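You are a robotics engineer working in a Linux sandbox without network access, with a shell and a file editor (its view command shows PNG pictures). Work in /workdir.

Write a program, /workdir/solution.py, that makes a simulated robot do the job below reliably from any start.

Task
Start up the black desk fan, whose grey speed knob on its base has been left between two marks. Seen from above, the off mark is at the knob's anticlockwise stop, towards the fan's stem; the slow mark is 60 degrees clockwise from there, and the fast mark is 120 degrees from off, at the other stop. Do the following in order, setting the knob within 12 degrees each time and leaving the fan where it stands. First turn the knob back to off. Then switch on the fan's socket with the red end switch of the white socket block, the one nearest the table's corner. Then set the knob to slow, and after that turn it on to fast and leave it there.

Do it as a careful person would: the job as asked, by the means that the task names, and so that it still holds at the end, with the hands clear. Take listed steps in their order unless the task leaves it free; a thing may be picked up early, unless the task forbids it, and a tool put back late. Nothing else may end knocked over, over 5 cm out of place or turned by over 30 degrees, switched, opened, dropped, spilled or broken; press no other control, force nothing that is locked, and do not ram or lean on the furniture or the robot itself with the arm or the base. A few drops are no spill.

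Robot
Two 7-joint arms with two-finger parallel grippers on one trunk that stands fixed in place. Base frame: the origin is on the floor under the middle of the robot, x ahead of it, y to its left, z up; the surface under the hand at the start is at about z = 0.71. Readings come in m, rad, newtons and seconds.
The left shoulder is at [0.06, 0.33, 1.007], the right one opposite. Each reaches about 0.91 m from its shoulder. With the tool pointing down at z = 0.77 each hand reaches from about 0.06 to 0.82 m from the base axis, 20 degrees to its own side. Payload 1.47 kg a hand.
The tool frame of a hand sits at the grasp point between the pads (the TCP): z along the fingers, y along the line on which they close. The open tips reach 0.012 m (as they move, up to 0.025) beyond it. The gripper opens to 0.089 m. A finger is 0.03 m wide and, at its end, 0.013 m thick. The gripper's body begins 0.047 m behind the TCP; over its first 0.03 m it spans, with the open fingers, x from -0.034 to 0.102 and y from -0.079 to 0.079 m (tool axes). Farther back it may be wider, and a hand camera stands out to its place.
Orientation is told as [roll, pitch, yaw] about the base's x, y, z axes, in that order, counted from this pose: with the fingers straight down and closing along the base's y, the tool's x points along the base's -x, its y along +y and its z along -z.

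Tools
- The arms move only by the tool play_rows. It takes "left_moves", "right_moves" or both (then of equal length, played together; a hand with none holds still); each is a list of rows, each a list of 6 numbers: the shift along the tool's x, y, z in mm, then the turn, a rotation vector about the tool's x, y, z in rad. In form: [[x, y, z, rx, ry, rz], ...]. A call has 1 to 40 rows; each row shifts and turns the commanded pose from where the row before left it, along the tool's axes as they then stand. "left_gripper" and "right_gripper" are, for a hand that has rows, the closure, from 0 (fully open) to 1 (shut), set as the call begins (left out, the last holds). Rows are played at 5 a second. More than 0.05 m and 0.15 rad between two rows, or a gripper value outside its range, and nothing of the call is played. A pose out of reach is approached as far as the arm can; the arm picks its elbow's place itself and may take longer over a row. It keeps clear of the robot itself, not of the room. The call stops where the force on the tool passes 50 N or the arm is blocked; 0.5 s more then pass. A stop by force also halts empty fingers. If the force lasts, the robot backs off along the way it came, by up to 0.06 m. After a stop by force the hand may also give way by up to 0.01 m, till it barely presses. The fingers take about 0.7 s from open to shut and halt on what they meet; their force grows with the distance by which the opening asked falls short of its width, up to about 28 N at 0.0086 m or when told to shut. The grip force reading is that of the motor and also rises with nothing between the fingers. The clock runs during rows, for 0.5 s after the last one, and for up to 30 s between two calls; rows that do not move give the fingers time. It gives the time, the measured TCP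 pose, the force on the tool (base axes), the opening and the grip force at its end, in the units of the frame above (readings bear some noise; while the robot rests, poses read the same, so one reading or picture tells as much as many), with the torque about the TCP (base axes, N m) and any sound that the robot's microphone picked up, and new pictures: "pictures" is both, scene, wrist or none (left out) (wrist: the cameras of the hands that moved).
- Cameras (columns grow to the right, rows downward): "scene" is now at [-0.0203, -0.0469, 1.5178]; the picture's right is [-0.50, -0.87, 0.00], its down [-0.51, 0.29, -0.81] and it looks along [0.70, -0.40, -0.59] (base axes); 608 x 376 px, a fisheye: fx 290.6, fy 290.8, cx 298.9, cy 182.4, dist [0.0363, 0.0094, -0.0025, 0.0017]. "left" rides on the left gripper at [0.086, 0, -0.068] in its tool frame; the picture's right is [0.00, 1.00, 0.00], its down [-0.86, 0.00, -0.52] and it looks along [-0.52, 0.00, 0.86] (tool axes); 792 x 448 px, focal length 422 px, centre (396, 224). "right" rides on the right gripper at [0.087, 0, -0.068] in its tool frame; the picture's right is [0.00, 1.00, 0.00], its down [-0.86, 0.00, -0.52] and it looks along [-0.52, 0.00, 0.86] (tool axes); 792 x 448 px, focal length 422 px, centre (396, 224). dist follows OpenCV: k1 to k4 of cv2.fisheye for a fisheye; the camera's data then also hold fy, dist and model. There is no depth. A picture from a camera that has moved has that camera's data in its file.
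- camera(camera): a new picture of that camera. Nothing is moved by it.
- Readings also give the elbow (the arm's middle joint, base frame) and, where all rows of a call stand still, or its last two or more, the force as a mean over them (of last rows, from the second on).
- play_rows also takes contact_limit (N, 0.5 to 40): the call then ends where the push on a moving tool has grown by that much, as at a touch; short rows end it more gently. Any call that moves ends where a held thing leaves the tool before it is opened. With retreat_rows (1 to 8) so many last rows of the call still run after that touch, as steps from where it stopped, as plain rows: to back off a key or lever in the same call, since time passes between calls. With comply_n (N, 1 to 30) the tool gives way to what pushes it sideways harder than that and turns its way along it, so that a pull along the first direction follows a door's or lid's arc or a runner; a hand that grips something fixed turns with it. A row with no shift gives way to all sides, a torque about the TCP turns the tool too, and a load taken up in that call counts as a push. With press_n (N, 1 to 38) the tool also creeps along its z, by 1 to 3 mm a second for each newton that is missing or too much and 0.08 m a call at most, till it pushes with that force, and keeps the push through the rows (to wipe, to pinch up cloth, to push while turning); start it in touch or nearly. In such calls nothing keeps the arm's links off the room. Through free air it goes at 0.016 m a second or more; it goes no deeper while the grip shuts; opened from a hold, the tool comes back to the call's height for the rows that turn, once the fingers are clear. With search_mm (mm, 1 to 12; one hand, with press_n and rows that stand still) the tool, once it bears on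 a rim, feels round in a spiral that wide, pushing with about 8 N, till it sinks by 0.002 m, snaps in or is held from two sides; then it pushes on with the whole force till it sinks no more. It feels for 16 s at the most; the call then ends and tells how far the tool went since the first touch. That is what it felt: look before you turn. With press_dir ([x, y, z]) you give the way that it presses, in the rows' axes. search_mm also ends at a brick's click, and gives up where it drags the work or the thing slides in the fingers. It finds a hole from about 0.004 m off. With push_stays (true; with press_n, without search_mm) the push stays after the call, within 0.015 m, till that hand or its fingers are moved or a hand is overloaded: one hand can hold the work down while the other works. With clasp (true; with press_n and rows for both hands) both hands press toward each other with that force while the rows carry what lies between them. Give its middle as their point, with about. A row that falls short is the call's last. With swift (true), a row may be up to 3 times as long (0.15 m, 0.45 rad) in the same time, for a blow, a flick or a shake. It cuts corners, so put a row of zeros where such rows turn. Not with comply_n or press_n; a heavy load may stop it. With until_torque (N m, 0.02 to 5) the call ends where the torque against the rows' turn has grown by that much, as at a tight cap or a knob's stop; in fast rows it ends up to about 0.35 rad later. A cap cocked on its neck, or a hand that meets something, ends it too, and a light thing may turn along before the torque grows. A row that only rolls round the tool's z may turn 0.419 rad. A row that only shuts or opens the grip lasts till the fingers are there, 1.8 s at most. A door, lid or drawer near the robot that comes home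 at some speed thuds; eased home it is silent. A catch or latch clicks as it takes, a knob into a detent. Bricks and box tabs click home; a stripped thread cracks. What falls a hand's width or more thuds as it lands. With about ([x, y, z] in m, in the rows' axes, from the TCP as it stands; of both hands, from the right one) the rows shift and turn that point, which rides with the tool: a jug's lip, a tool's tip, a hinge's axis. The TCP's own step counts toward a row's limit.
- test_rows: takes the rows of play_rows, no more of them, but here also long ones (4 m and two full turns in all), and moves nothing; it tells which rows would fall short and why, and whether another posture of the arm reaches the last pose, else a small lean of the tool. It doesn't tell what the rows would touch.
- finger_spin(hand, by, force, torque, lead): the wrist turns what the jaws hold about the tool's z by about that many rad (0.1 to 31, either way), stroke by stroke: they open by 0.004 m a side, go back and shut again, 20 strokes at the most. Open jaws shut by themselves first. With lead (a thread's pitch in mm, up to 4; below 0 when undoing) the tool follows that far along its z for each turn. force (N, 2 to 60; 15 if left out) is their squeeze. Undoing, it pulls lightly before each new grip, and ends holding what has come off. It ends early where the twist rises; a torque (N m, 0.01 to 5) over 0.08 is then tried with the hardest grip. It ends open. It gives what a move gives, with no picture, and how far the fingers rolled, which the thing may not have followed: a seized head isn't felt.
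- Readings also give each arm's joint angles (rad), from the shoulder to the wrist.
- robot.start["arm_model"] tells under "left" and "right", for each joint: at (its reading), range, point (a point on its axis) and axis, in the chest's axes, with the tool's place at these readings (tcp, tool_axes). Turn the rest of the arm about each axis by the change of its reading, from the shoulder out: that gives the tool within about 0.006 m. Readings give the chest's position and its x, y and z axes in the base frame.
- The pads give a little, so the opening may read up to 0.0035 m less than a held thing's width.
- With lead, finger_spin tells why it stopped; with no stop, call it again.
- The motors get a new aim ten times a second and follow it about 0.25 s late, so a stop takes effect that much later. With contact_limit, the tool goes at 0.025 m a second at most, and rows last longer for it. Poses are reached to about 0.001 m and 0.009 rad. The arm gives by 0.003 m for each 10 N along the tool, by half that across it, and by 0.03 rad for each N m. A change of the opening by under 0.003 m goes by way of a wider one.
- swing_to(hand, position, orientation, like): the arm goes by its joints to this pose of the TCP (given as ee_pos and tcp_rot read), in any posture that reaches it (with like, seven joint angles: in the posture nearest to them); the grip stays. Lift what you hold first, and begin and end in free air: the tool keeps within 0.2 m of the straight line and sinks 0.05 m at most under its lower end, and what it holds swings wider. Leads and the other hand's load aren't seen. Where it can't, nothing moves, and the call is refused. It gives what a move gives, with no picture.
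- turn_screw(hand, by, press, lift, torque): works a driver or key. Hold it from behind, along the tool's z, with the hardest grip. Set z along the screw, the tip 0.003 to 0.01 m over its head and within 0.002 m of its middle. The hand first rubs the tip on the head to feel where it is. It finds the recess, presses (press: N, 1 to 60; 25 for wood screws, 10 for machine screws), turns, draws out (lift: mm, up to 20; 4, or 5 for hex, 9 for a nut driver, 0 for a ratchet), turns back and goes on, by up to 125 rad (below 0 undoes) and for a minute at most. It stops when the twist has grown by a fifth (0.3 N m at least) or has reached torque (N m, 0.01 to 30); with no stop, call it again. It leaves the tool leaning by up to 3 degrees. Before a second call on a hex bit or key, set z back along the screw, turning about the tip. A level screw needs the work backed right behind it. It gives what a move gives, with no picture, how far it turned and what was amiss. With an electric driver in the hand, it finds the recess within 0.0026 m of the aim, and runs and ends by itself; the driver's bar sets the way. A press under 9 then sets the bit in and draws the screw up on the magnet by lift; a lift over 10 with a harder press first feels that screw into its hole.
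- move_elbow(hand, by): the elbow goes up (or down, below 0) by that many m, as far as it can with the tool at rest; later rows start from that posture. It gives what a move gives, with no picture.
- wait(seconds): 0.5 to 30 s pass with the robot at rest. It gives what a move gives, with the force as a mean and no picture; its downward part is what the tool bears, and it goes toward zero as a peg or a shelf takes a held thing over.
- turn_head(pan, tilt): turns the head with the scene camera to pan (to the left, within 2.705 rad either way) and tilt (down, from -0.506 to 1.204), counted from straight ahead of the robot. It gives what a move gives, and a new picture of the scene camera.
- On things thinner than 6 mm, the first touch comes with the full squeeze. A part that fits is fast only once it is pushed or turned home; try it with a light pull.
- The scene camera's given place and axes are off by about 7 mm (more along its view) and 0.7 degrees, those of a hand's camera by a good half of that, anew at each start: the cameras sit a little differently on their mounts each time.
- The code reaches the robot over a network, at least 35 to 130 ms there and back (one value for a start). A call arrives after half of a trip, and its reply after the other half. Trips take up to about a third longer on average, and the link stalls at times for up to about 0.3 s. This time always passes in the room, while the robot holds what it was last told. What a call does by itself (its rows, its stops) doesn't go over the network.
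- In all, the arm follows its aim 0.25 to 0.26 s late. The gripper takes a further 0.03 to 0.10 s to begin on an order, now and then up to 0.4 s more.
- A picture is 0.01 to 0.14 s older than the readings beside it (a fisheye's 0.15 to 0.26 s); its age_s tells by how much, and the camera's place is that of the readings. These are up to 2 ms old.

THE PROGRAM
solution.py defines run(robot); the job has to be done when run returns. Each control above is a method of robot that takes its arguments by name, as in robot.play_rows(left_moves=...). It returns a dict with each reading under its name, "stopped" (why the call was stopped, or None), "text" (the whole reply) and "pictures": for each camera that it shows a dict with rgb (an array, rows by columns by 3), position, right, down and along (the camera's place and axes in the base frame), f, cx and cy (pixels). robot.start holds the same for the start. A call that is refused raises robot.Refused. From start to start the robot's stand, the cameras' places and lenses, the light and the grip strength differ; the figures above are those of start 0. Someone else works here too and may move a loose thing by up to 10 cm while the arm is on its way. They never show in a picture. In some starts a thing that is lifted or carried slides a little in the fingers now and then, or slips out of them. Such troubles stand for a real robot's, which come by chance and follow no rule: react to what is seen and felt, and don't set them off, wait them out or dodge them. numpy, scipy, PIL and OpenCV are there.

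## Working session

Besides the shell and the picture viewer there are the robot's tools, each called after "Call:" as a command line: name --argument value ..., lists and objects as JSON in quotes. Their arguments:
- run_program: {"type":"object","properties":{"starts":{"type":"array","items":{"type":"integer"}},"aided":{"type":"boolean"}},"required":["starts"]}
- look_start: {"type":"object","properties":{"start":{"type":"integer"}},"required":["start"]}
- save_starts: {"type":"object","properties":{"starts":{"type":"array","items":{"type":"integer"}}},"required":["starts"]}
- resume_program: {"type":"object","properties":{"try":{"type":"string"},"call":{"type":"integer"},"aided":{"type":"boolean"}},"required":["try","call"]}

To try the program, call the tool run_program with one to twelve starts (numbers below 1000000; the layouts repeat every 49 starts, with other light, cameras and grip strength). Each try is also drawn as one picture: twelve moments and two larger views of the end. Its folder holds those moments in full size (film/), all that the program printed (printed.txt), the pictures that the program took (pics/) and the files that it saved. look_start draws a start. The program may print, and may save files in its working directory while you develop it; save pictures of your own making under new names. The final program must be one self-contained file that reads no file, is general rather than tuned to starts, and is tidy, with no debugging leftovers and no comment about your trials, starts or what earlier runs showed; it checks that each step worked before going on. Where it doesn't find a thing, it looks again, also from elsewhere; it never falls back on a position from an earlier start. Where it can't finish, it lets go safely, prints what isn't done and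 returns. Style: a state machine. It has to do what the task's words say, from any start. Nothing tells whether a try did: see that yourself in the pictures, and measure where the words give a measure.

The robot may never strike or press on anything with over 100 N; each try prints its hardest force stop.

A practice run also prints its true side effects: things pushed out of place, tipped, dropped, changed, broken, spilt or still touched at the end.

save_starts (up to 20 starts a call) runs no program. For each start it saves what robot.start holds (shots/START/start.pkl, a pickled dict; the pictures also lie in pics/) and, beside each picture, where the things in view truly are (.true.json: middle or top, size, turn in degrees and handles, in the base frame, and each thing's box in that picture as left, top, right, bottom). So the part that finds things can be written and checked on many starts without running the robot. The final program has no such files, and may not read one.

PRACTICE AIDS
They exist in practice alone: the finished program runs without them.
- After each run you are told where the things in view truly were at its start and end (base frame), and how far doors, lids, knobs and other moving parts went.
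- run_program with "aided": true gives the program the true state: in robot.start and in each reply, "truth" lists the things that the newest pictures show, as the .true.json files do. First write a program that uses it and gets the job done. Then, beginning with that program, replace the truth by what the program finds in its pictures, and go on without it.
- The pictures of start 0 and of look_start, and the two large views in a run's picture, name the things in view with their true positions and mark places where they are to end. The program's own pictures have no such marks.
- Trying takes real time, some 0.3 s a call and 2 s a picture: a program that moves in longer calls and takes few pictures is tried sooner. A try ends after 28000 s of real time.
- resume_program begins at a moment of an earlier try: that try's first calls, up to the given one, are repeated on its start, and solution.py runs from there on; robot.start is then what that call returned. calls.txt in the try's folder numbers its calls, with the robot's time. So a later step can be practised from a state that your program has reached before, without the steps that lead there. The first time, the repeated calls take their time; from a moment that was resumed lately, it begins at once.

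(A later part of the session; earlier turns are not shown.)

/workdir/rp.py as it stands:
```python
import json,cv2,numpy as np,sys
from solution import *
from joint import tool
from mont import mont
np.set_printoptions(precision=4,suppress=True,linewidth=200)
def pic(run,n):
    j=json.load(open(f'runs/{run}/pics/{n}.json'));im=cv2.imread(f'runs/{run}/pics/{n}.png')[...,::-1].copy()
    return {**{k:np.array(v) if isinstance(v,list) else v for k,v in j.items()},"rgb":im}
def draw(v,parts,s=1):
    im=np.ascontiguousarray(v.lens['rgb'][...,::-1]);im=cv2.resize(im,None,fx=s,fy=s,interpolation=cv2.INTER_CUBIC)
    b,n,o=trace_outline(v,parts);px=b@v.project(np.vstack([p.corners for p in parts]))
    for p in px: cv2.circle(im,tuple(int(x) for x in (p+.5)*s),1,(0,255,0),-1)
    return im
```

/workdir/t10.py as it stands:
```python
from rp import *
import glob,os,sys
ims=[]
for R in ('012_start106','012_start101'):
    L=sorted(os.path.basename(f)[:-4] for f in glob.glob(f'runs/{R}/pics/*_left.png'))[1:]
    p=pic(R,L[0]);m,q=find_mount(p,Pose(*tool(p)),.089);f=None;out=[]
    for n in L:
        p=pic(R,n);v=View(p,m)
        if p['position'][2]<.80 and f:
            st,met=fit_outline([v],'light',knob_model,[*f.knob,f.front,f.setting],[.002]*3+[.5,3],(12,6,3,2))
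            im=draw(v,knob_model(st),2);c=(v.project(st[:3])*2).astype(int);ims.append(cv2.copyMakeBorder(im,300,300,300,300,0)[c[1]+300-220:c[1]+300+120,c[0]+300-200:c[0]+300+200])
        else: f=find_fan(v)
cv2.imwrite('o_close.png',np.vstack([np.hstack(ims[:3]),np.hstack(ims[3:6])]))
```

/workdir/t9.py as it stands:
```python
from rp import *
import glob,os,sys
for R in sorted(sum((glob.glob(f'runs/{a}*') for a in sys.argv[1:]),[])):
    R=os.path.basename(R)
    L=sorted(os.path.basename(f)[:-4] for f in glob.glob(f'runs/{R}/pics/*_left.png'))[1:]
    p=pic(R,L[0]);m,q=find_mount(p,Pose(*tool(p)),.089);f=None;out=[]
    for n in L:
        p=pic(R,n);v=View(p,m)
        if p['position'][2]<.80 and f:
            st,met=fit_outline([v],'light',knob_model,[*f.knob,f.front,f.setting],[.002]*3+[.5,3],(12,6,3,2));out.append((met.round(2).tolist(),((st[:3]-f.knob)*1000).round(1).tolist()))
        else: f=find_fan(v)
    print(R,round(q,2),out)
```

Call:
run_program --starts '[4101,4102,4103,4104,4105,52206,52207,52208,52209,52210,903311,903312]'

```text
start 4101: the program ran to its end; ended at 172 s after 79 calls; force stops 0; side effects: none; picture: runs/017_start4101/film.png
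truly, at the start (base frame, m): desk fan speed dial middle [0.73, 0.006, 0.757], turned to 30.0 degrees (shut 0.0, open 120.0); fourth socket switch middle [0.295, 0.0, 0.75], turned to -10.0 degrees (shut -10.0, open 10.0); glue gun plug middle [0.365, -0.18, 0.758], turned 90.0 degrees; soldering iron plug middle [0.365, -0.27, 0.758], turned 90.0 degrees; laptop adapter plug middle [0.365, -0.09, 0.758], turned 90.0 degrees; second socket switch middle [0.295, -0.18, 0.75], turned to -10.0 degrees (shut -10.0, open 10.0); first socket switch middle [0.295, -0.27, 0.75], turned to -10.0 degrees (shut -10.0, open 10.0); desk fan vanes middle [0.73, -0.023, 0.975], turned to 0.3 degrees (shut 0.0, open 180.0); third socket switch middle [0.295, -0.09, 0.75], turned to -10.0 degrees (shut -10.0, open 10.0); desk fan plug middle [0.365, 0.0, 0.758], turned 90.0 degrees; desk fan cord middle [0.573, -0.08, 0.749]; desk fan middle [0.73, -0.065, 0.909], turned 180.0 degrees
truly, at the end (base frame, m): desk fan speed dial middle [0.73, 0.006, 0.757], turned to 120.0 degrees (shut 0.0, open 120.0); fourth socket switch middle [0.293, 0.0, 0.75], turned to 10.0 degrees (shut -10.0, open 10.0); soldering iron plug middle [0.365, -0.27, 0.758], turned 90.0 degrees; first socket switch middle [0.295, -0.27, 0.75], turned to -10.0 degrees (shut -10.0, open 10.0); glue gun plug middle [0.365, -0.18, 0.758], turned 90.0 degrees; second socket switch middle [0.295, -0.18, 0.75], turned to -10.0 degrees (shut -10.0, open 10.0); laptop adapter plug middle [0.365, -0.09, 0.758], turned 90.0 degrees; solder reel middle [0.55, -0.5, 0.724], turned 90.0 degrees; third socket switch middle [0.295, -0.09, 0.75], turned to -10.0 degrees (shut -10.0, open 10.0); glue gun cord middle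 [0.406, -0.596, 0.717]; laptop adapter cord middle [0.615, -0.522, 0.717]; desk fan cord middle [0.573, -0.08, 0.749]
truly, parts that move: desk fan speed dial turns from 0 (shut) to 120 (open) degrees: 30 at the start, 0 to 120 on the way, 120 at the end; fourth socket switch turns from -10 (shut) to 10 (open) degrees: -10 at the start, -10 to 10 on the way, 10 at the end; second socket switch turns from -10 (shut) to 10 (open) degrees: -10 at the start, -10 to -10 on the way, -10 at the end; first socket switch turns from -10 (shut) to 10 (open) degrees: -10 at the start, -10 to -10 on the way, -10 at the end; desk fan vanes turns from 0 (shut) to 180 (open) degrees: 0.3 at the start, 0.3 to 170211 on the way, 170211 at the end; third socket switch turns from -10 (shut) to 10 (open) degrees: -10 at the start, -10 to -10 on the way, -10 at the end
Done: turn the knob to off (it reads 0 degrees)
Done: switch on the fan's socket (its I end is down)
Done: set the knob to slow (it reads 59 degrees)
Done: turn the knob on to fast (it reads 117 degrees)

start 4102: the program ran to its end; ended at 191 s after 90 calls; force stops 0; side effects: none; picture: runs/017_start4102/film.png
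truly, at the start (base frame, m): desk fan speed dial middle [0.83, 0.005, 0.757], turned to 30.0 degrees (shut 0.0, open 120.0); fourth socket switch middle [0.395, 0.0, 0.75], turned to -10.0 degrees (shut -10.0, open 10.0); desk fan plug middle [0.465, 0.0, 0.758], turned 90.0 degrees; second socket switch middle [0.395, -0.18, 0.75], turned to -10.0 degrees (shut -10.0, open 10.0); glue gun plug middle [0.465, -0.18, 0.758], turned 90.0 degrees; third socket switch middle [0.395, -0.09, 0.75], turned to -10.0 degrees (shut -10.0, open 10.0); laptop adapter plug middle [0.465, -0.09, 0.758], turned 90.0 degrees; first socket switch middle [0.395, -0.27, 0.75], turned to -10.0 degrees (shut -10.0, open 10.0); soldering iron plug middle [0.465, -0.27, 0.758], turned 90.0 degrees; desk fan vanes middle [0.83, -0.023, 0.975], turned to 0.3 degrees (shut 0.0, open 180.0); desk fan cord middle [0.673, -0.08, 0.749]
truly, at the end (base frame, m): desk fan speed dial middle [0.829, 0.005, 0.757], turned to 119.9 degrees (shut 0.0, open 120.0); fourth socket switch middle [0.393, 0.0, 0.75], turned to 10.0 degrees (shut -10.0, open 10.0); soldering iron plug middle [0.465, -0.27, 0.758], turned 90.0 degrees; first socket switch middle [0.395, -0.27, 0.75], turned to -10.0 degrees (shut -10.0, open 10.0); glue gun plug middle [0.465, -0.18, 0.758], turned 90.0 degrees; second socket switch middle [0.395, -0.18, 0.75], turned to -10.0 degrees (shut -10.0, open 10.0); laptop adapter plug middle [0.465, -0.09, 0.758], turned 90.0 degrees; third socket switch middle [0.395, -0.09, 0.75], turned to -10.0 degrees (shut -10.0, open 10.0); glue gun cord middle [0.506, -0.597, 0.717]; solder reel middle [0.65, -0.5, 0.724], turned 90.0 degrees
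truly, parts that move: desk fan speed dial turns from 0 (shut) to 120 (open) degrees: 30 at the start, -0 to 119.9 on the way, 119.9 at the end; fourth socket switch turns from -10 (shut) to 10 (open) degrees: -10 at the start, -10 to 10 on the way, 10 at the end; second socket switch turns from -10 (shut) to 10 (open) degrees: -10 at the start, -10 to -10 on the way, -10 at the end; third socket switch turns from -10 (shut) to 10 (open) degrees: -10 at the start, -10 to -10 on the way, -10 at the end; first socket switch turns from -10 (shut) to 10 (open) degrees: -10 at the start, -10 to -10 on the way, -10 at the end; desk fan vanes turns from 0 (shut) to 180 (open) degrees: 0.3 at the start, 0.3 to 165384 on the way, 165384 at the end
Done: turn the knob to off (it reads 0 degrees)
Done: switch on the fan's socket (its I end is down)
Done: set the knob to slow (it reads 61 degrees)
Done: turn the knob on to fast (it reads 119 degrees)

start 4103: the program ran to its end; ended at 176 s after 79 calls; force stops 0; side effects: none; picture: runs/017_start4103/film.png
truly, at the start (base frame, m): desk fan speed dial middle [0.78, 0.006, 0.757], turned to 30.0 degrees (shut 0.0, open 120.0); fourth socket switch middle [0.345, 0.0, 0.75], turned to -10.0 degrees (shut -10.0, open 10.0); glue gun plug middle [0.415, -0.18, 0.758], turned 90.0 degrees; soldering iron plug middle [0.415, -0.27, 0.758], turned 90.0 degrees; desk fan plug middle [0.415, 0.0, 0.758], turned 90.0 degrees; laptop adapter plug middle [0.415, -0.09, 0.758], turned 90.0 degrees; second socket switch middle [0.345, -0.18, 0.75], turned to -10.0 degrees (shut -10.0, open 10.0); first socket switch middle [0.345, -0.27, 0.75], turned to -10.0 degrees (shut -10.0, open 10.0); third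 socket switch middle [0.345, -0.09, 0.75], turned to -10.0 degrees (shut -10.0, open 10.0); desk fan cord middle [0.623, -0.08, 0.749]; desk fan vanes middle [0.78, -0.023, 0.975], turned to 0.3 degrees (shut 0.0, open 180.0)
truly, at the end (base frame, m): desk fan speed dial middle [0.779, 0.006, 0.757], turned to 119.8 degrees (shut 0.0, open 120.0); fourth socket switch middle [0.343, 0.0, 0.75], turned to 10.0 degrees (shut -10.0, open 10.0); soldering iron plug middle [0.415, -0.27, 0.758], turned 90.0 degrees; first socket switch middle [0.345, -0.27, 0.75], turned to -10.0 degrees (shut -10.0, open 10.0); glue gun plug middle [0.415, -0.18, 0.758], turned 90.0 degrees; second socket switch middle [0.345, -0.18, 0.75], turned to -10.0 degrees (shut -10.0, open 10.0); laptop adapter plug middle [0.415, -0.09, 0.758], turned 90.0 degrees; third socket switch middle [0.345, -0.09, 0.75], turned to -10.0 degrees (shut -10.0, open 10.0); solder reel middle [0.6, -0.5, 0.724], turned 90.0 degrees; glue gun cord middle [0.456, -0.596, 0.717]
truly, parts that move: desk fan speed dial turns from 0 (shut) to 120 (open) degrees: 30 at the start, 0 to 119.8 on the way, 119.8 at the end; fourth socket switch turns from -10 (shut) to 10 (open) degrees: -10 at the start, -10 to 10 on the way, 10 at the end; second socket switch turns from -10 (shut) to 10 (open) degrees: -10 at the start, -10 to -10 on the way, -10 at the end; first socket switch turns from -10 (shut) to 10 (open) degrees: -10 at the start, -10 to -10 on the way, -10 at the end; third socket switch turns from -10 (shut) to 10 (open) degrees: -10 at the start, -10 to -10 on the way, -10 at the end; desk fan vanes turns from 0 (shut) to 180 (open) degrees: 0.3 at the start, 0.3 to 173836 on the way, 173836 at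 the end
Done: turn the knob to off (it reads 0 degrees)
Done: switch on the fan's socket (its I end is down)
Done: set the knob to slow (it reads 60 degrees)
Done: turn the knob on to fast (it reads 118 degrees)

start 4104: the program ran to its end; ended at 172 s after 79 calls; force stops 0; side effects: none; picture: runs/017_start4104/film.png
truly, at the start (base frame, m): desk fan speed dial middle [0.73, 0.006, 0.757], turned to 30.0 degrees (shut 0.0, open 120.0); fourth socket switch middle [0.295, 0.0, 0.75], turned to -10.0 degrees (shut -10.0, open 10.0); glue gun plug middle [0.365, -0.18, 0.758], turned 90.0 degrees; laptop adapter plug middle [0.365, -0.09, 0.758], turned 90.0 degrees; soldering iron plug middle [0.365, -0.27, 0.758], turned 90.0 degrees; desk fan plug middle [0.365, 0.0, 0.758], turned 90.0 degrees; desk fan vanes middle [0.73, -0.023, 0.975], turned to 0.3 degrees (shut 0.0, open 180.0); second socket switch middle [0.295, -0.18, 0.75], turned to -10.0 degrees (shut -10.0, open 10.0); desk fan cord middle [0.573, -0.08, 0.749]; third socket switch middle [0.295, -0.09, 0.75], turned to -10.0 degrees (shut -10.0, open 10.0); first socket switch middle [0.295, -0.27, 0.75], turned to -10.0 degrees (shut -10.0, open 10.0); desk fan middle [0.73, -0.065, 0.909], turned 180.0 degrees; parts bin middle [0.77, -0.24, 0.772], turned 90.0 degrees
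truly, at the end (base frame, m): desk fan speed dial middle [0.73, 0.005, 0.757], turned to 120.0 degrees (shut 0.0, open 120.0); fourth socket switch middle [0.293, 0.0, 0.75], turned to 10.0 degrees (shut -10.0, open 10.0); soldering iron plug middle [0.365, -0.27, 0.758], turned 90.0 degrees; first socket switch middle [0.295, -0.27, 0.75], turned to -10.0 degrees (shut -10.0, open 10.0); glue gun plug middle [0.365, -0.18, 0.758], turned 90.0 degrees; second socket switch middle [0.295, -0.18, 0.75], turned to -10.0 degrees (shut -10.0, open 10.0); laptop adapter plug middle [0.365, -0.09, 0.758], turned 90.0 degrees; solder reel middle [0.55, -0.5, 0.724], turned 90.0 degrees; third socket switch middle [0.295, -0.09, 0.75], turned to -10.0 degrees (shut -10.0, open 10.0); glue gun cord middle [0.406, -0.596, 0.717]; laptop adapter cord middle [0.615, -0.522, 0.717]; desk fan cord middle [0.573, -0.08, 0.749]
truly, parts that move: desk fan speed dial turns from 0 (shut) to 120 (open) degrees: 30 at the start, 0.1 to 120 on the way, 120 at the end; fourth socket switch turns from -10 (shut) to 10 (open) degrees: -10 at the start, -10 to 10 on the way, 10 at the end; desk fan vanes turns from 0 (shut) to 180 (open) degrees: 0.3 at the start, 0.3 to 171181 on the way, 171181 at the end; second socket switch turns from -10 (shut) to 10 (open) degrees: -10 at the start, -10 to -10 on the way, -10 at the end; third socket switch turns from -10 (shut) to 10 (open) degrees: -10 at the start, -10 to -10 on the way, -10 at the end; first socket switch turns from -10 (shut) to 10 (open) degrees: -10 at the start, -10 to -10 on the way, -10 at the end
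Done: turn the knob to off (it reads 1 degrees)
Done: switch on the fan's socket (its I end is down)
Done: set the knob to slow (it reads 60 degrees)
Done: turn the knob on to fast (it reads 118 degrees)

start 4105: the program ran to its end; ended at 175 s after 82 calls; force stops 0; side effects: none; picture: runs/017_start4105/film.png
truly, at the start (base frame, m): desk fan speed dial middle [0.83, 0.006, 0.757], turned to 30.0 degrees (shut 0.0, open 120.0); fourth socket switch middle [0.395, 0.0, 0.75], turned to -10.0 degrees (shut -10.0, open 10.0); glue gun plug middle [0.465, -0.18, 0.758], turned 90.0 degrees; laptop adapter plug middle [0.465, -0.09, 0.758], turned 90.0 degrees; second socket switch middle [0.395, -0.18, 0.75], turned to -10.0 degrees (shut -10.0, open 10.0); third socket switch middle [0.395, -0.09, 0.75], turned to -10.0 degrees (shut -10.0, open 10.0); soldering iron plug middle [0.465, -0.27, 0.758], turned 90.0 degrees; first socket switch middle [0.395, -0.27, 0.75], turned to -10.0 degrees (shut -10.0, open 10.0); desk fan plug middle [0.465, 0.0, 0.758], turned 90.0 degrees; desk fan cord middle [0.673, -0.08, 0.749]; desk fan vanes middle [0.83, -0.023, 0.975], turned to 0.3 degrees (shut 0.0, open 180.0)
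truly, at the end (base frame, m): desk fan speed dial middle [0.829, 0.006, 0.757], turned to 119.9 degrees (shut 0.0, open 120.0); fourth socket switch middle [0.393, 0.0, 0.75], turned to 10.0 degrees (shut -10.0, open 10.0); soldering iron plug middle [0.465, -0.27, 0.758], turned 90.0 degrees; first socket switch middle [0.395, -0.27, 0.75], turned to -10.0 degrees (shut -10.0, open 10.0); glue gun plug middle [0.465, -0.18, 0.758], turned 90.0 degrees; second socket switch middle [0.395, -0.18, 0.75], turned to -10.0 degrees (shut -10.0, open 10.0); laptop adapter plug middle [0.465, -0.09, 0.758], turned 90.0 degrees; third socket switch middle [0.395, -0.09, 0.75], turned to -10.0 degrees (shut -10.0, open 10.0); glue gun cord middle [0.506, -0.596, 0.717]; solder reel middle [0.65, -0.5, 0.724], turned 90.0 degrees
truly, parts that move: desk fan speed dial turns from 0 (shut) to 120 (open) degrees: 30 at the start, 0 to 119.9 on the way, 119.9 at the end; fourth socket switch turns from -10 (shut) to 10 (open) degrees: -10 at the start, -10 to 10 on the way, 10 at the end; second socket switch turns from -10 (shut) to 10 (open) degrees: -10 at the start, -10 to -10 on the way, -10 at the end; third socket switch turns from -10 (shut) to 10 (open) degrees: -10 at the start, -10 to -10 on the way, -10 at the end; first socket switch turns from -10 (shut) to 10 (open) degrees: -10 at the start, -10 to -10 on the way, -10 at the end; desk fan vanes turns from 0 (shut) to 180 (open) degrees: 0.3 at the start, 0.3 to 180254 on the way, 180254 at the end
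Done: turn the knob to off (it reads 0 degrees)
Done: switch on the fan's socket (its I end is down)
Done: set the knob to slow (it reads 60 degrees)
Done: turn the knob on to fast (it reads 118 degrees)

start 52206: the program ran to its end; ended at 177 s after 79 calls; force stops 0; side effects: none; picture: runs/017_start52206/film.png
truly, at the start (base frame, m): desk fan speed dial middle [0.78, -0.044, 0.757], turned to 30.0 degrees (shut 0.0, open 120.0); fourth socket switch middle [0.345, -0.05, 0.75], turned to -10.0 degrees (shut -10.0, open 10.0); desk fan plug middle [0.415, -0.05, 0.758], turned 90.0 degrees; glue gun plug middle [0.415, -0.23, 0.758], turned 90.0 degrees; laptop adapter plug middle [0.415, -0.14, 0.758], turned 90.0 degrees; soldering iron plug middle [0.415, -0.32, 0.758], turned 90.0 degrees; second socket switch middle [0.345, -0.23, 0.75], turned to -10.0 degrees (shut -10.0, open 10.0); third socket switch middle [0.345, -0.14, 0.75], turned to -10.0 degrees (shut -10.0, open 10.0); first socket switch middle [0.345, -0.32, 0.75], turned to -10.0 degrees (shut -10.0, open 10.0); desk fan vanes middle [0.78, -0.073, 0.975], turned to 0.3 degrees (shut 0.0, open 180.0); desk fan cord middle [0.623, -0.13, 0.749]
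truly, at the end (base frame, m): desk fan speed dial middle [0.779, -0.044, 0.757], turned to 119.9 degrees (shut 0.0, open 120.0); fourth socket switch middle [0.343, -0.05, 0.75], turned to 10.0 degrees (shut -10.0, open 10.0); soldering iron plug middle [0.415, -0.32, 0.758], turned 90.0 degrees; first socket switch middle [0.345, -0.32, 0.75], turned to -10.0 degrees (shut -10.0, open 10.0); glue gun plug middle [0.415, -0.23, 0.758], turned 90.0 degrees; second socket switch middle [0.345, -0.23, 0.75], turned to -10.0 degrees (shut -10.0, open 10.0); laptop adapter plug middle [0.415, -0.14, 0.758], turned 90.0 degrees; third socket switch middle [0.345, -0.14, 0.75], turned to -10.0 degrees (shut -10.0, open 10.0); desk fan plug middle [0.415, -0.05, 0.758], turned 90.0 degrees; solder reel middle [0.6, -0.55, 0.724], turned 90.0 degrees; desk fan cord middle [0.623, -0.13, 0.75]; glue gun cord middle [0.456, -0.646, 0.717]
truly, parts that move: desk fan speed dial turns from 0 (shut) to 120 (open) degrees: 30 at the start, 0.4 to 119.9 on the way, 119.9 at the end; fourth socket switch turns from -10 (shut) to 10 (open) degrees: -10 at the start, -10 to 10 on the way, 10 at the end; second socket switch turns from -10 (shut) to 10 (open) degrees: -10 at the start, -10 to -10 on the way, -10 at the end; third socket switch turns from -10 (shut) to 10 (open) degrees: -10 at the start, -10 to -10 on the way, -10 at the end; first socket switch turns from -10 (shut) to 10 (open) degrees: -10 at the start, -10 to -10 on the way, -10 at the end; desk fan vanes turns from 0 (shut) to 180 (open) degrees: 0.3 at the start, 0.3 to 174405 on the way, 174405 at the end
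Done: turn the knob to off (it reads 0 degrees)
Done: switch on the fan's socket (its I end is down)
Done: set the knob to slow (it reads 60 degrees)
Done: turn the knob on to fast (it reads 118 degrees)

start 52207: the program ran to its end; ended at 176 s after 79 calls; force stops 0; side effects: none; picture: runs/017_start52207/film.png
truly, at the start (base frame, m): desk fan speed dial middle [0.73, 0.006, 0.757], turned to 30.0 degrees (shut 0.0, open 120.0); fourth socket switch middle [0.295, 0.0, 0.75], turned to -10.0 degrees (shut -10.0, open 10.0); glue gun plug middle [0.365, -0.18, 0.758], turned 90.0 degrees; laptop adapter plug middle [0.365, -0.09, 0.758], turned 90.0 degrees; soldering iron plug middle [0.365, -0.27, 0.758], turned 90.0 degrees; second socket switch middle [0.295, -0.18, 0.75], turned to -10.0 degrees (shut -10.0, open 10.0); third socket switch middle [0.295, -0.09, 0.75], turned to -10.0 degrees (shut -10.0, open 10.0); desk fan vanes middle [0.73, -0.023, 0.975], turned to 0.3 degrees (shut 0.0, open 180.0); desk fan plug middle [0.365, 0.0, 0.758], turned 90.0 degrees; first socket switch middle [0.295, -0.27, 0.75], turned to -10.0 degrees (shut -10.0, open 10.0); desk fan cord middle [0.573, -0.08, 0.749]; desk fan middle [0.73, -0.065, 0.909], turned 180.0 degrees
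truly, at the end (base frame, m): desk fan speed dial middle [0.73, 0.006, 0.757], turned to 120.0 degrees (shut 0.0, open 120.0); fourth socket switch middle [0.293, 0.0, 0.75], turned to 10.0 degrees (shut -10.0, open 10.0); soldering iron plug middle [0.365, -0.27, 0.758], turned 90.0 degrees; first socket switch middle [0.295, -0.27, 0.75], turned to -10.0 degrees (shut -10.0, open 10.0); glue gun plug middle [0.365, -0.18, 0.758], turned 90.0 degrees; second socket switch middle [0.295, -0.18, 0.75], turned to -10.0 degrees (shut -10.0, open 10.0); laptop adapter plug middle [0.365, -0.09, 0.758], turned 90.0 degrees; solder reel middle [0.55, -0.5, 0.724], turned 90.0 degrees; third socket switch middle [0.295, -0.09, 0.75], turned to -10.0 degrees (shut -10.0, open 10.0); glue gun cord middle [0.406, -0.596, 0.717]; laptop adapter cord middle [0.615, -0.522, 0.717]; desk fan cord middle [0.573, -0.08, 0.751]
truly, parts that move: desk fan speed dial turns from 0 (shut) to 120 (open) degrees: 30 at the start, 0.1 to 120 on the way, 120 at the end; fourth socket switch turns from -10 (shut) to 10 (open) degrees: -10 at the start, -10 to 10 on the way, 10 at the end; second socket switch turns from -10 (shut) to 10 (open) degrees: -10 at the start, -10 to -10 on the way, -10 at the end; third socket switch turns from -10 (shut) to 10 (open) degrees: -10 at the start, -10 to -10 on the way, -10 at the end; desk fan vanes turns from 0 (shut) to 180 (open) degrees: 0.3 at the start, 0.3 to 174419 on the way, 174419 at the end; first socket switch turns from -10 (shut) to 10 (open) degrees: -10 at the start, -10 to -10 on the way, -10 at the end
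Done: turn the knob to off (it reads 1 degrees)
Done: switch on the fan's socket (its I end is down)
Done: set the knob to slow (it reads 59 degrees)
Done: turn the knob on to fast (it reads 118 degrees)

start 52208: the program ran to its end; ended at 178 s after 82 calls; force stops 0; side effects: none; picture: runs/017_start52208/film.png
truly, at the start (base frame, m): desk fan speed dial middle [0.83, 0.006, 0.757], turned to 30.0 degrees (shut 0.0, open 120.0); fourth socket switch middle [0.395, 0.0, 0.75], turned to -10.0 degrees (shut -10.0, open 10.0); desk fan plug middle [0.465, 0.0, 0.758], turned 90.0 degrees; laptop adapter plug middle [0.465, -0.09, 0.758], turned 90.0 degrees; glue gun plug middle [0.465, -0.18, 0.758], turned 90.0 degrees; third socket switch middle [0.395, -0.09, 0.75], turned to -10.0 degrees (shut -10.0, open 10.0); second socket switch middle [0.395, -0.18, 0.75], turned to -10.0 degrees (shut -10.0, open 10.0); soldering iron plug middle [0.465, -0.27, 0.758], turned 90.0 degrees; first socket switch middle [0.395, -0.27, 0.75], turned to -10.0 degrees (shut -10.0, open 10.0); desk fan cord middle [0.673, -0.08, 0.749]
truly, at the end (base frame, m): desk fan speed dial middle [0.83, 0.006, 0.757], turned to 119.9 degrees (shut 0.0, open 120.0); fourth socket switch middle [0.393, 0.0, 0.75], turned to 10.0 degrees (shut -10.0, open 10.0); soldering iron plug middle [0.465, -0.27, 0.758], turned 90.0 degrees; first socket switch middle [0.395, -0.27, 0.75], turned to -10.0 degrees (shut -10.0, open 10.0); glue gun plug middle [0.465, -0.18, 0.758], turned 90.0 degrees; second socket switch middle [0.395, -0.18, 0.75], turned to -10.0 degrees (shut -10.0, open 10.0); laptop adapter plug middle [0.465, -0.09, 0.758], turned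 90.0 degrees; third socket switch middle [0.395, -0.09, 0.75], turned to -10.0 degrees (shut -10.0, open 10.0); glue gun cord middle [0.506, -0.596, 0.717]; solder reel middle [0.65, -0.5, 0.724], turned 90.0 degrees
truly, parts that move: desk fan speed dial turns from 0 (shut) to 120 (open) degrees: 30 at the start, -0 to 119.9 on the way, 119.9 at the end; fourth socket switch turns from -10 (shut) to 10 (open) degrees: -10 at the start, -10 to 10 on the way, 10 at the end; third socket switch turns from -10 (shut) to 10 (open) degrees: -10 at the start, -10 to -10 on the way, -10 at the end; second socket switch turns from -10 (shut) to 10 (open) degrees: -10 at the start, -10 to -10 on the way, -10 at the end; first socket switch turns from -10 (shut) to 10 (open) degrees: -10 at the start, -10 to -10 on the way, -10 at the end; desk fan vanes turns from 0 (shut) to 180 (open) degrees: 0.3 at the start, 0.3 to 168054 on the way, 168054 at the end
Done: turn the knob to off (it reads 1 degrees)
Done: switch on the fan's socket (its I end is down)
Done: set the knob to slow (it reads 60 degrees)
Done: turn the knob on to fast (it reads 118 degrees)

start 52209: the program ran to its end; ended at 181 s after 79 calls; force stops 0; side effects: none; picture: runs/017_start52209/film.png
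truly, at the start (base frame, m): desk fan speed dial middle [0.78, 0.006, 0.757], turned to 30.0 degrees (shut 0.0, open 120.0); fourth socket switch middle [0.345, 0.0, 0.75], turned to -10.0 degrees (shut -10.0, open 10.0); glue gun plug middle [0.415, -0.18, 0.758], turned 90.0 degrees; laptop adapter plug middle [0.415, -0.09, 0.758], turned 90.0 degrees; soldering iron plug middle [0.415, -0.27, 0.758], turned 90.0 degrees; second socket switch middle [0.345, -0.18, 0.75], turned to -10.0 degrees (shut -10.0, open 10.0); third socket switch middle [0.345, -0.09, 0.75], turned to -10.0 degrees (shut -10.0, open 10.0); desk fan plug middle [0.415, 0.0, 0.758], turned 90.0 degrees; first socket switch middle [0.345, -0.27, 0.75], turned to -10.0 degrees (shut -10.0, open 10.0); desk fan cord middle [0.623, -0.08, 0.749]; desk fan vanes middle [0.78, -0.023, 0.975], turned to 0.3 degrees (shut 0.0, open 180.0); desk fan middle [0.78, -0.065, 0.909], turned 180.0 degrees
truly, at the end (base frame, m): desk fan speed dial middle [0.779, 0.006, 0.757], turned to 119.9 degrees (shut 0.0, open 120.0); fourth socket switch middle [0.343, 0.0, 0.75], turned to 10.0 degrees (shut -10.0, open 10.0); soldering iron plug middle [0.415, -0.27, 0.758], turned 90.0 degrees; first socket switch middle [0.345, -0.27, 0.75], turned to -10.0 degrees (shut -10.0, open 10.0); glue gun plug middle [0.415, -0.18, 0.758], turned 90.0 degrees; second socket switch middle [0.345, -0.18, 0.75], turned to -10.0 degrees (shut -10.0, open 10.0); laptop adapter plug middle [0.415, -0.09, 0.758], turned 90.0 degrees; third socket switch middle [0.345, -0.09, 0.75], turned to -10.0 degrees (shut -10.0, open 10.0); solder reel middle [0.6, -0.5, 0.724], turned 90.0 degrees; glue gun cord middle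 [0.456, -0.596, 0.717]; desk fan plug middle [0.415, 0.0, 0.758], turned 90.0 degrees
truly, parts that move: desk fan speed dial turns from 0 (shut) to 120 (open) degrees: 30 at the start, 0.4 to 119.9 on the way, 119.9 at the end; fourth socket switch turns from -10 (shut) to 10 (open) degrees: -10 at the start, -10 to 10 on the way, 10 at the end; second socket switch turns from -10 (shut) to 10 (open) degrees: -10 at the start, -10 to -10 on the way, -10 at the end; third socket switch turns from -10 (shut) to 10 (open) degrees: -10 at the start, -10 to -10 on the way, -10 at the end; first socket switch turns from -10 (shut) to 10 (open) degrees: -10 at the start, -10 to -10 on the way, -10 at the end; desk fan vanes turns from 0 (shut) to 180 (open) degrees: 0.3 at the start, 0.3 to 182641 on the way, 182641 at the end
Done: turn the knob to off (it reads 0 degrees)
Done: switch on the fan's socket (its I end is down)
Done: set the knob to slow (it reads 60 degrees)
Done: turn the knob on to fast (it reads 118 degrees)

start 52210: the program ran to its end; ended at 175 s after 79 calls; force stops 0; side effects: none; picture: runs/017_start52210/film.png
truly, at the start (base frame, m): desk fan speed dial middle [0.78, -0.044, 0.757], turned to 30.0 degrees (shut 0.0, open 120.0); fourth socket switch middle [0.345, -0.05, 0.75], turned to -10.0 degrees (shut -10.0, open 10.0); desk fan plug middle [0.415, -0.05, 0.758], turned 90.0 degrees; laptop adapter plug middle [0.415, -0.14, 0.758], turned 90.0 degrees; glue gun plug middle [0.415, -0.23, 0.758], turned 90.0 degrees; soldering iron plug middle [0.415, -0.32, 0.758], turned 90.0 degrees; second socket switch middle [0.345, -0.23, 0.75], turned to -10.0 degrees (shut -10.0, open 10.0); third socket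 switch middle [0.345, -0.14, 0.75], turned to -10.0 degrees (shut -10.0, open 10.0); first socket switch middle [0.345, -0.32, 0.75], turned to -10.0 degrees (shut -10.0, open 10.0); desk fan vanes middle [0.78, -0.073, 0.975], turned to 0.3 degrees (shut 0.0, open 180.0); desk fan cord middle [0.623, -0.13, 0.749]; desk fan middle [0.78, -0.115, 0.909], turned 180.0 degrees
truly, at the end (base frame, m): desk fan speed dial middle [0.78, -0.044, 0.757], turned to 120.0 degrees (shut 0.0, open 120.0); fourth socket switch middle [0.343, -0.05, 0.75], turned to 10.0 degrees (shut -10.0, open 10.0); soldering iron plug middle [0.415, -0.32, 0.758], turned 90.0 degrees; first socket switch middle [0.345, -0.32, 0.75], turned to -10.0 degrees (shut -10.0, open 10.0); glue gun plug middle [0.415, -0.23, 0.758], turned 90.0 degrees; second socket switch middle [0.345, -0.23, 0.75], turned to -10.0 degrees (shut -10.0, open 10.0); laptop adapter plug middle [0.415, -0.14, 0.758], turned 90.0 degrees; third socket switch middle [0.345, -0.14, 0.75], turned to -10.0 degrees (shut -10.0, open 10.0); desk fan plug middle [0.415, -0.05, 0.758], turned 90.0 degrees; solder reel middle [0.6, -0.55, 0.724], turned 90.0 degrees; desk fan cord middle [0.623, -0.13, 0.749]
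truly, parts that move: desk fan speed dial turns from 0 (shut) to 120 (open) degrees: 30 at the start, 0 to 120 on the way, 120 at the end; fourth socket switch turns from -10 (shut) to 10 (open) degrees: -10 at the start, -10 to 10 on the way, 10 at the end; second socket switch turns from -10 (shut) to 10 (open) degrees: -10 at the start, -10 to -10 on the way, -10 at the end; third socket switch turns from -10 (shut) to 10 (open) degrees: -10 at the start, -10 to -10 on the way, -10 at the end; first socket switch turns from -10 (shut) to 10 (open) degrees: -10 at the start, -10 to -10 on the way, -10 at the end; desk fan vanes turns from 0 (shut) to 180 (open) degrees: 0.3 at the start, 0.3 to 172355 on the way, 172355 at the end
Done: turn the knob to off (it reads 0 degrees)
Done: switch on the fan's socket (its I end is down)
Done: set the knob to slow (it reads 59 degrees)
Done: turn the knob on to fast (it reads 117 degrees)

start 903311: the program ran to its end; ended at 175 s after 79 calls; force stops 0; side effects: none; picture: runs/017_start903311/film.png
truly, at the start (base frame, m): desk fan speed dial middle [0.78, 0.006, 0.757], turned to 30.0 degrees (shut 0.0, open 120.0); fourth socket switch middle [0.345, 0.0, 0.75], turned to -10.0 degrees (shut -10.0, open 10.0); glue gun plug middle [0.415, -0.18, 0.758], turned 90.0 degrees; soldering iron plug middle [0.415, -0.27, 0.758], turned 90.0 degrees; laptop adapter plug middle [0.415, -0.09, 0.758], turned 90.0 degrees; second socket switch middle [0.345, -0.18, 0.75], turned to -10.0 degrees (shut -10.0, open 10.0); first socket switch middle [0.345, -0.27, 0.75], turned to -10.0 degrees (shut -10.0, open 10.0); desk fan plug middle [0.415, 0.0, 0.758], turned 90.0 degrees; third socket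 switch middle [0.345, -0.09, 0.75], turned to -10.0 degrees (shut -10.0, open 10.0); desk fan cord middle [0.623, -0.08, 0.749]; desk fan vanes middle [0.78, -0.023, 0.975], turned to 0.3 degrees (shut 0.0, open 180.0); desk fan middle [0.78, -0.065, 0.909], turned 180.0 degrees
truly, at the end (base frame, m): desk fan speed dial middle [0.779, 0.005, 0.757], turned to 120.0 degrees (shut 0.0, open 120.0); fourth socket switch middle [0.343, 0.0, 0.75], turned to 10.0 degrees (shut -10.0, open 10.0); soldering iron plug middle [0.415, -0.27, 0.758], turned 90.0 degrees; first socket switch middle [0.345, -0.27, 0.75], turned to -10.0 degrees (shut -10.0, open 10.0); glue gun plug middle [0.415, -0.18, 0.758], turned 90.0 degrees; second socket switch middle [0.345, -0.18, 0.75], turned to -10.0 degrees (shut -10.0, open 10.0); laptop adapter plug middle [0.415, -0.09, 0.758], turned 90.0 degrees; third socket switch middle [0.345, -0.09, 0.75], turned to -10.0 degrees (shut -10.0, open 10.0); solder reel middle [0.6, -0.5, 0.724], turned 90.0 degrees; glue gun cord middle [0.456, -0.596, 0.717]
truly, parts that move: desk fan speed dial turns from 0 (shut) to 120 (open) degrees: 30 at the start, 0.5 to 120 on the way, 120 at the end; fourth socket switch turns from -10 (shut) to 10 (open) degrees: -10 at the start, -10 to 10 on the way, 10 at the end; second socket switch turns from -10 (shut) to 10 (open) degrees: -10 at the start, -10 to -10 on the way, -10 at the end; first socket switch turns from -10 (shut) to 10 (open) degrees: -10 at the start, -10 to -10 on the way, -10 at the end; third socket switch turns from -10 (shut) to 10 (open) degrees: -10 at the start, -10 to -10 on the way, -10 at the end; desk fan vanes turns from 0 (shut) to 180 (open) degrees: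 0.3 at the start, 0.3 to 189674 on the way, 189674 at the end
Done: turn the knob to off (it reads 0 degrees)
Done: switch on the fan's socket (its I end is down)
Done: set the knob to slow (it reads 60 degrees)
Done: turn the knob on to fast (it reads 118 degrees)

start 903312: the program ran to its end; ended at 175 s after 79 calls; force stops 0; side effects: none; picture: runs/017_start903312/film.png
truly, at the start (base frame, m): desk fan speed dial middle [0.78, 0.006, 0.757], turned to 30.0 degrees (shut 0.0, open 120.0); fourth socket switch middle [0.345, 0.0, 0.75], turned to -10.0 degrees (shut -10.0, open 10.0); glue gun plug middle [0.415, -0.18, 0.758], turned 90.0 degrees; soldering iron plug middle [0.415, -0.27, 0.758], turned 90.0 degrees; second socket switch middle [0.345, -0.18, 0.75], turned to -10.0 degrees (shut -10.0, open 10.0); laptop adapter plug middle [0.415, -0.09, 0.758], turned 90.0 degrees; first socket switch middle [0.345, -0.27, 0.75], turned to -10.0 degrees (shut -10.0, open 10.0); third socket switch middle [0.345, -0.09, 0.75], turned to -10.0 degrees (shut -10.0, open 10.0); desk fan plug middle [0.415, 0.0, 0.758], turned 90.0 degrees; desk fan cord middle [0.623, -0.08, 0.749]; desk fan vanes middle [0.78, -0.023, 0.975], turned to 0.3 degrees (shut 0.0, open 180.0)
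truly, at the end (base frame, m): desk fan speed dial middle [0.78, 0.006, 0.757], turned to 120.0 degrees (shut 0.0, open 120.0); fourth socket switch middle [0.343, 0.0, 0.75], turned to 10.0 degrees (shut -10.0, open 10.0); soldering iron plug middle [0.415, -0.27, 0.758], turned 90.0 degrees; first socket switch middle [0.345, -0.27, 0.75], turned to -10.0 degrees (shut -10.0, open 10.0); glue gun plug middle [0.415, -0.18, 0.758], turned 90.0 degrees; second socket switch middle [0.345, -0.18, 0.75], turned to -10.0 degrees (shut -10.0, open 10.0); laptop adapter plug middle [0.415, -0.09, 0.758], turned 90.0 degrees; third socket switch middle [0.345, -0.09, 0.75], turned to -10.0 degrees (shut -10.0, open 10.0); solder reel middle [0.6, -0.5, 0.724], turned 90.0 degrees; glue gun cord middle [0.456, -0.596, 0.717]
truly, parts that move: desk fan speed dial turns from 0 (shut) to 120 (open) degrees: 30 at the start, 0 to 120 on the way, 120 at the end; fourth socket switch turns from -10 (shut) to 10 (open) degrees: -10 at the start, -10 to 10 on the way, 10 at the end; second socket switch turns from -10 (shut) to 10 (open) degrees: -10 at the start, -10 to -10 on the way, -10 at the end; first socket switch turns from -10 (shut) to 10 (open) degrees: -10 at the start, -10 to -10 on the way, -10 at the end; third socket switch turns from -10 (shut) to 10 (open) degrees: -10 at the start, -10 to -10 on the way, -10 at the end; desk fan vanes turns from 0 (shut) to 180 (open) degrees: 0.3 at the start, 0.3 to 174039 on the way, 174039 at the end
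Done: turn the knob to off (it reads 0 degrees)
Done: switch on the fan's socket (its I end is down)
Done: set the knob to slow (it reads 59 degrees)
Done: turn the knob on to fast (it reads 118 degrees)
```

```bash
cd /workdir && paste <(sed -n 24,52p runs/017_start4102/calls.txt) <(sed -n 24,52p runs/017_start4105/calls.txt); ls runs/017_start4102/pics | grep png | tr '\n' ' '; echo; python3 t11.py 017_start4102 | sed 's/np.float64//'
```

```text
24 63.0 s play_rows	24 62.8 s play_rows
25 66.6 s play_rows	25 66.7 s play_rows
26 67.4 s play_rows	26 67.5 s play_rows
27 70.2 s play_rows	27 70.4 s play_rows
28 71.0 s play_rows	28 71.2 s play_rows
29 72.5 s play_rows	29 72.3 s play_rows
30 77.8 s play_rows	30 77.2 s play_rows
31 78.8 s play_rows	31 78.3 s play_rows
32 79.9 s play_rows	32 79.5 s play_rows
33 80.7 s play_rows	33 80.3 s play_rows
34 82.3 s play_rows	34 82.0 s play_rows
35 83.1 s play_rows	35 82.7 s play_rows
36 86.6 s play_rows	36 86.2 s play_rows
37 87.4 s play_rows	37 87.0 s play_rows
38 88.2 s play_rows	38 87.8 s play_rows
39 88.7 s test_rows	39 88.2 s test_rows
40 88.7 s test_rows	40 88.3 s test_rows
41 91.2 s play_rows	41 91.4 s play_rows
42 95.4 s play_rows	42 96.3 s play_rows
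43 96.2 s play_rows	43 97.1 s play_rows
44 100.3 s play_rows	44 99.8 s play_rows
45 102.7 s play_rows	45 101.5 s play_rows
46 103.5 s play_rows	46 103.7 s play_rows
47 103.9 s test_rows	47 104.6 s play_rows
48 104.0 s test_rows	48 106.6 s play_rows
49 106.4 s play_rows	49 108.4 s play_rows
50 110.7 s play_rows	50 110.6 s play_rows
51 111.4 s play_rows	51 111.5 s play_rows
52 113.7 s play_rows	52 113.7 s play_rows
000_left.png 000_right.png 000_scene.png 003_scene.png 007_left.png 010_left.png 016_left.png 030_left.png 033_right.png 035_right.png 042_right.png 044_right.png 048_left.png 055_left.png 059_left.png 065_left.png 084_left.png 086_left.png 092_left.png 110_left.png 
017_start4102 mount [ 0.0011  0.0003  0.0112 -0.0004  0.0003  0.0028] 0.89
   033_right [([0.3931, -0.0004, 0.7468, 180.011, -10.4693], 0.94), ([0.3931, -0.0004, 0.7467, 180.0196, -10.5588], 0.94)] -> (180, (-10.5))
   042_right [([0.3918, -0.0003, 0.749, 180.0907, 5.6619], 0.96), ([0.3918, -0.0003, 0.749, 180.0479, 5.762], 0.95)] -> (180, (5.7))
```

View /workdir/o_sw.png

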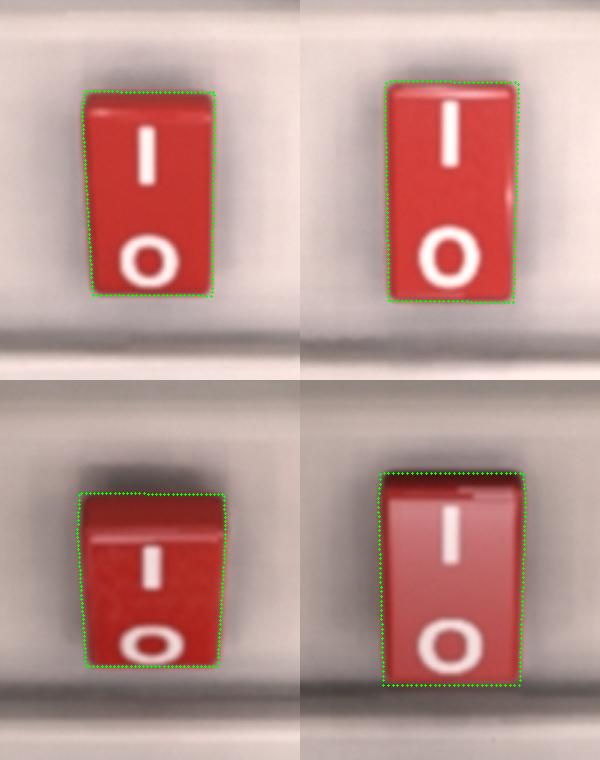

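```bash
cd /workdir && python3 t9.py 017 | cut -c5-250; sed -i "s/for R in ('012_start106','012_start101'):/for R in sys.argv[1:]:/; s/cv2.imwrite('o_close.png'.*/cv2.imwrite('o_close.png',np.hstack(ims[:4]))/; s/c\[1\]+300-220:c\[1\]+300+120/c[1]+300-120:c[1]+300+260/" t10.py && python3 t10.py 017_start4102
```

```text
start4101 0.95 [([1.0, 0.96], [0.5, 1.0, 1.2]), ([0.9, 0.92], [0.4, 0.3, 0.9]), ([0.9, 0.92], [0.4, 0.4, 1.0])]
start4102 0.87 [([1.0, 0.96], [0.3, -0.3, -0.4]), ([0.82, 0.47], [0.5, -1.0, -0.7]), ([0.67, 0.68], [-4.3, 4.4, 1.4]), ([0.81, 0.72], [0.0, 0.3, -0.7])]
start4103 0.9 [([0.99, 0.96], [-0.3, -0.1, 1.0]), ([0.84, 0.88], [-0.4, -0.5, 0.9]), ([0.76, 0.82], [-0.1, -0.5, 0.9])]
start4104 0.91 [([0.97, 0.96], [0.3, 0.8, 0.0]), ([0.84, 0.88], [-0.2, 0.4, -0.4]), ([0.88, 0.89], [-0.0, 0.2, -0.4])]
start4105 0.79 [([1.0, 0.95], [0.2, -0.5, -0.6]), ([0.8, 0.78], [0.1, -0.5, -0.4]), ([0.81, 0.8], [0.3, -0.6, -0.6])]
start52206 0.93 [([1.0, 0.99], [0.5, -0.1, -0.4]), ([0.85, 0.97], [1.0, 0.1, -0.7]), ([0.88, 0.94], [0.4, 0.2, 0.1])]
start52207 0.96 [([1.0, 0.98], [0.5, 0.1, 0.5]), ([0.87, 0.84], [0.4, 0.1, 0.9]), ([0.85, 0.89], [0.5, -0.0, 0.9])]
start52208 0.88 [([1.0, 0.96], [0.5, 0.1, -0.4]), ([0.78, 0.85], [0.6, 0.2, -0.2]), ([0.73, 0.9], [0.4, 0.3, -0.5])]
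start52209 0.9 [([0.99, 0.97], [1.2, 0.3, 0.2]), ([0.89, 0.89], [1.3, 0.5, 0.2]), ([0.87, 0.89], [1.2, 0.2, 0.2])]
start52210 0.88 [([0.99, 0.96], [0.1, 0.7, 0.1]), ([0.89, 0.84], [-0.3, 0.8, -0.1]), ([0.89, 0.92], [0.1, 0.6, -0.1])]
start903311 0.92 [([1.0, 0.98], [0.4, 0.2, -0.5]), ([0.85, 0.95], [0.5, -0.1, -0.3]), ([0.85, 0.93], [0.4, -0.2, -0.2])]
start903312 0.94 [([0.99, 0.98], [-0.0, -0.7, 0.8]), ([0.91, 0.82], [-0.5, -0.7, 1.0]), ([0.9, 0.94], [-0.1, -0.6, 0.9])]
```

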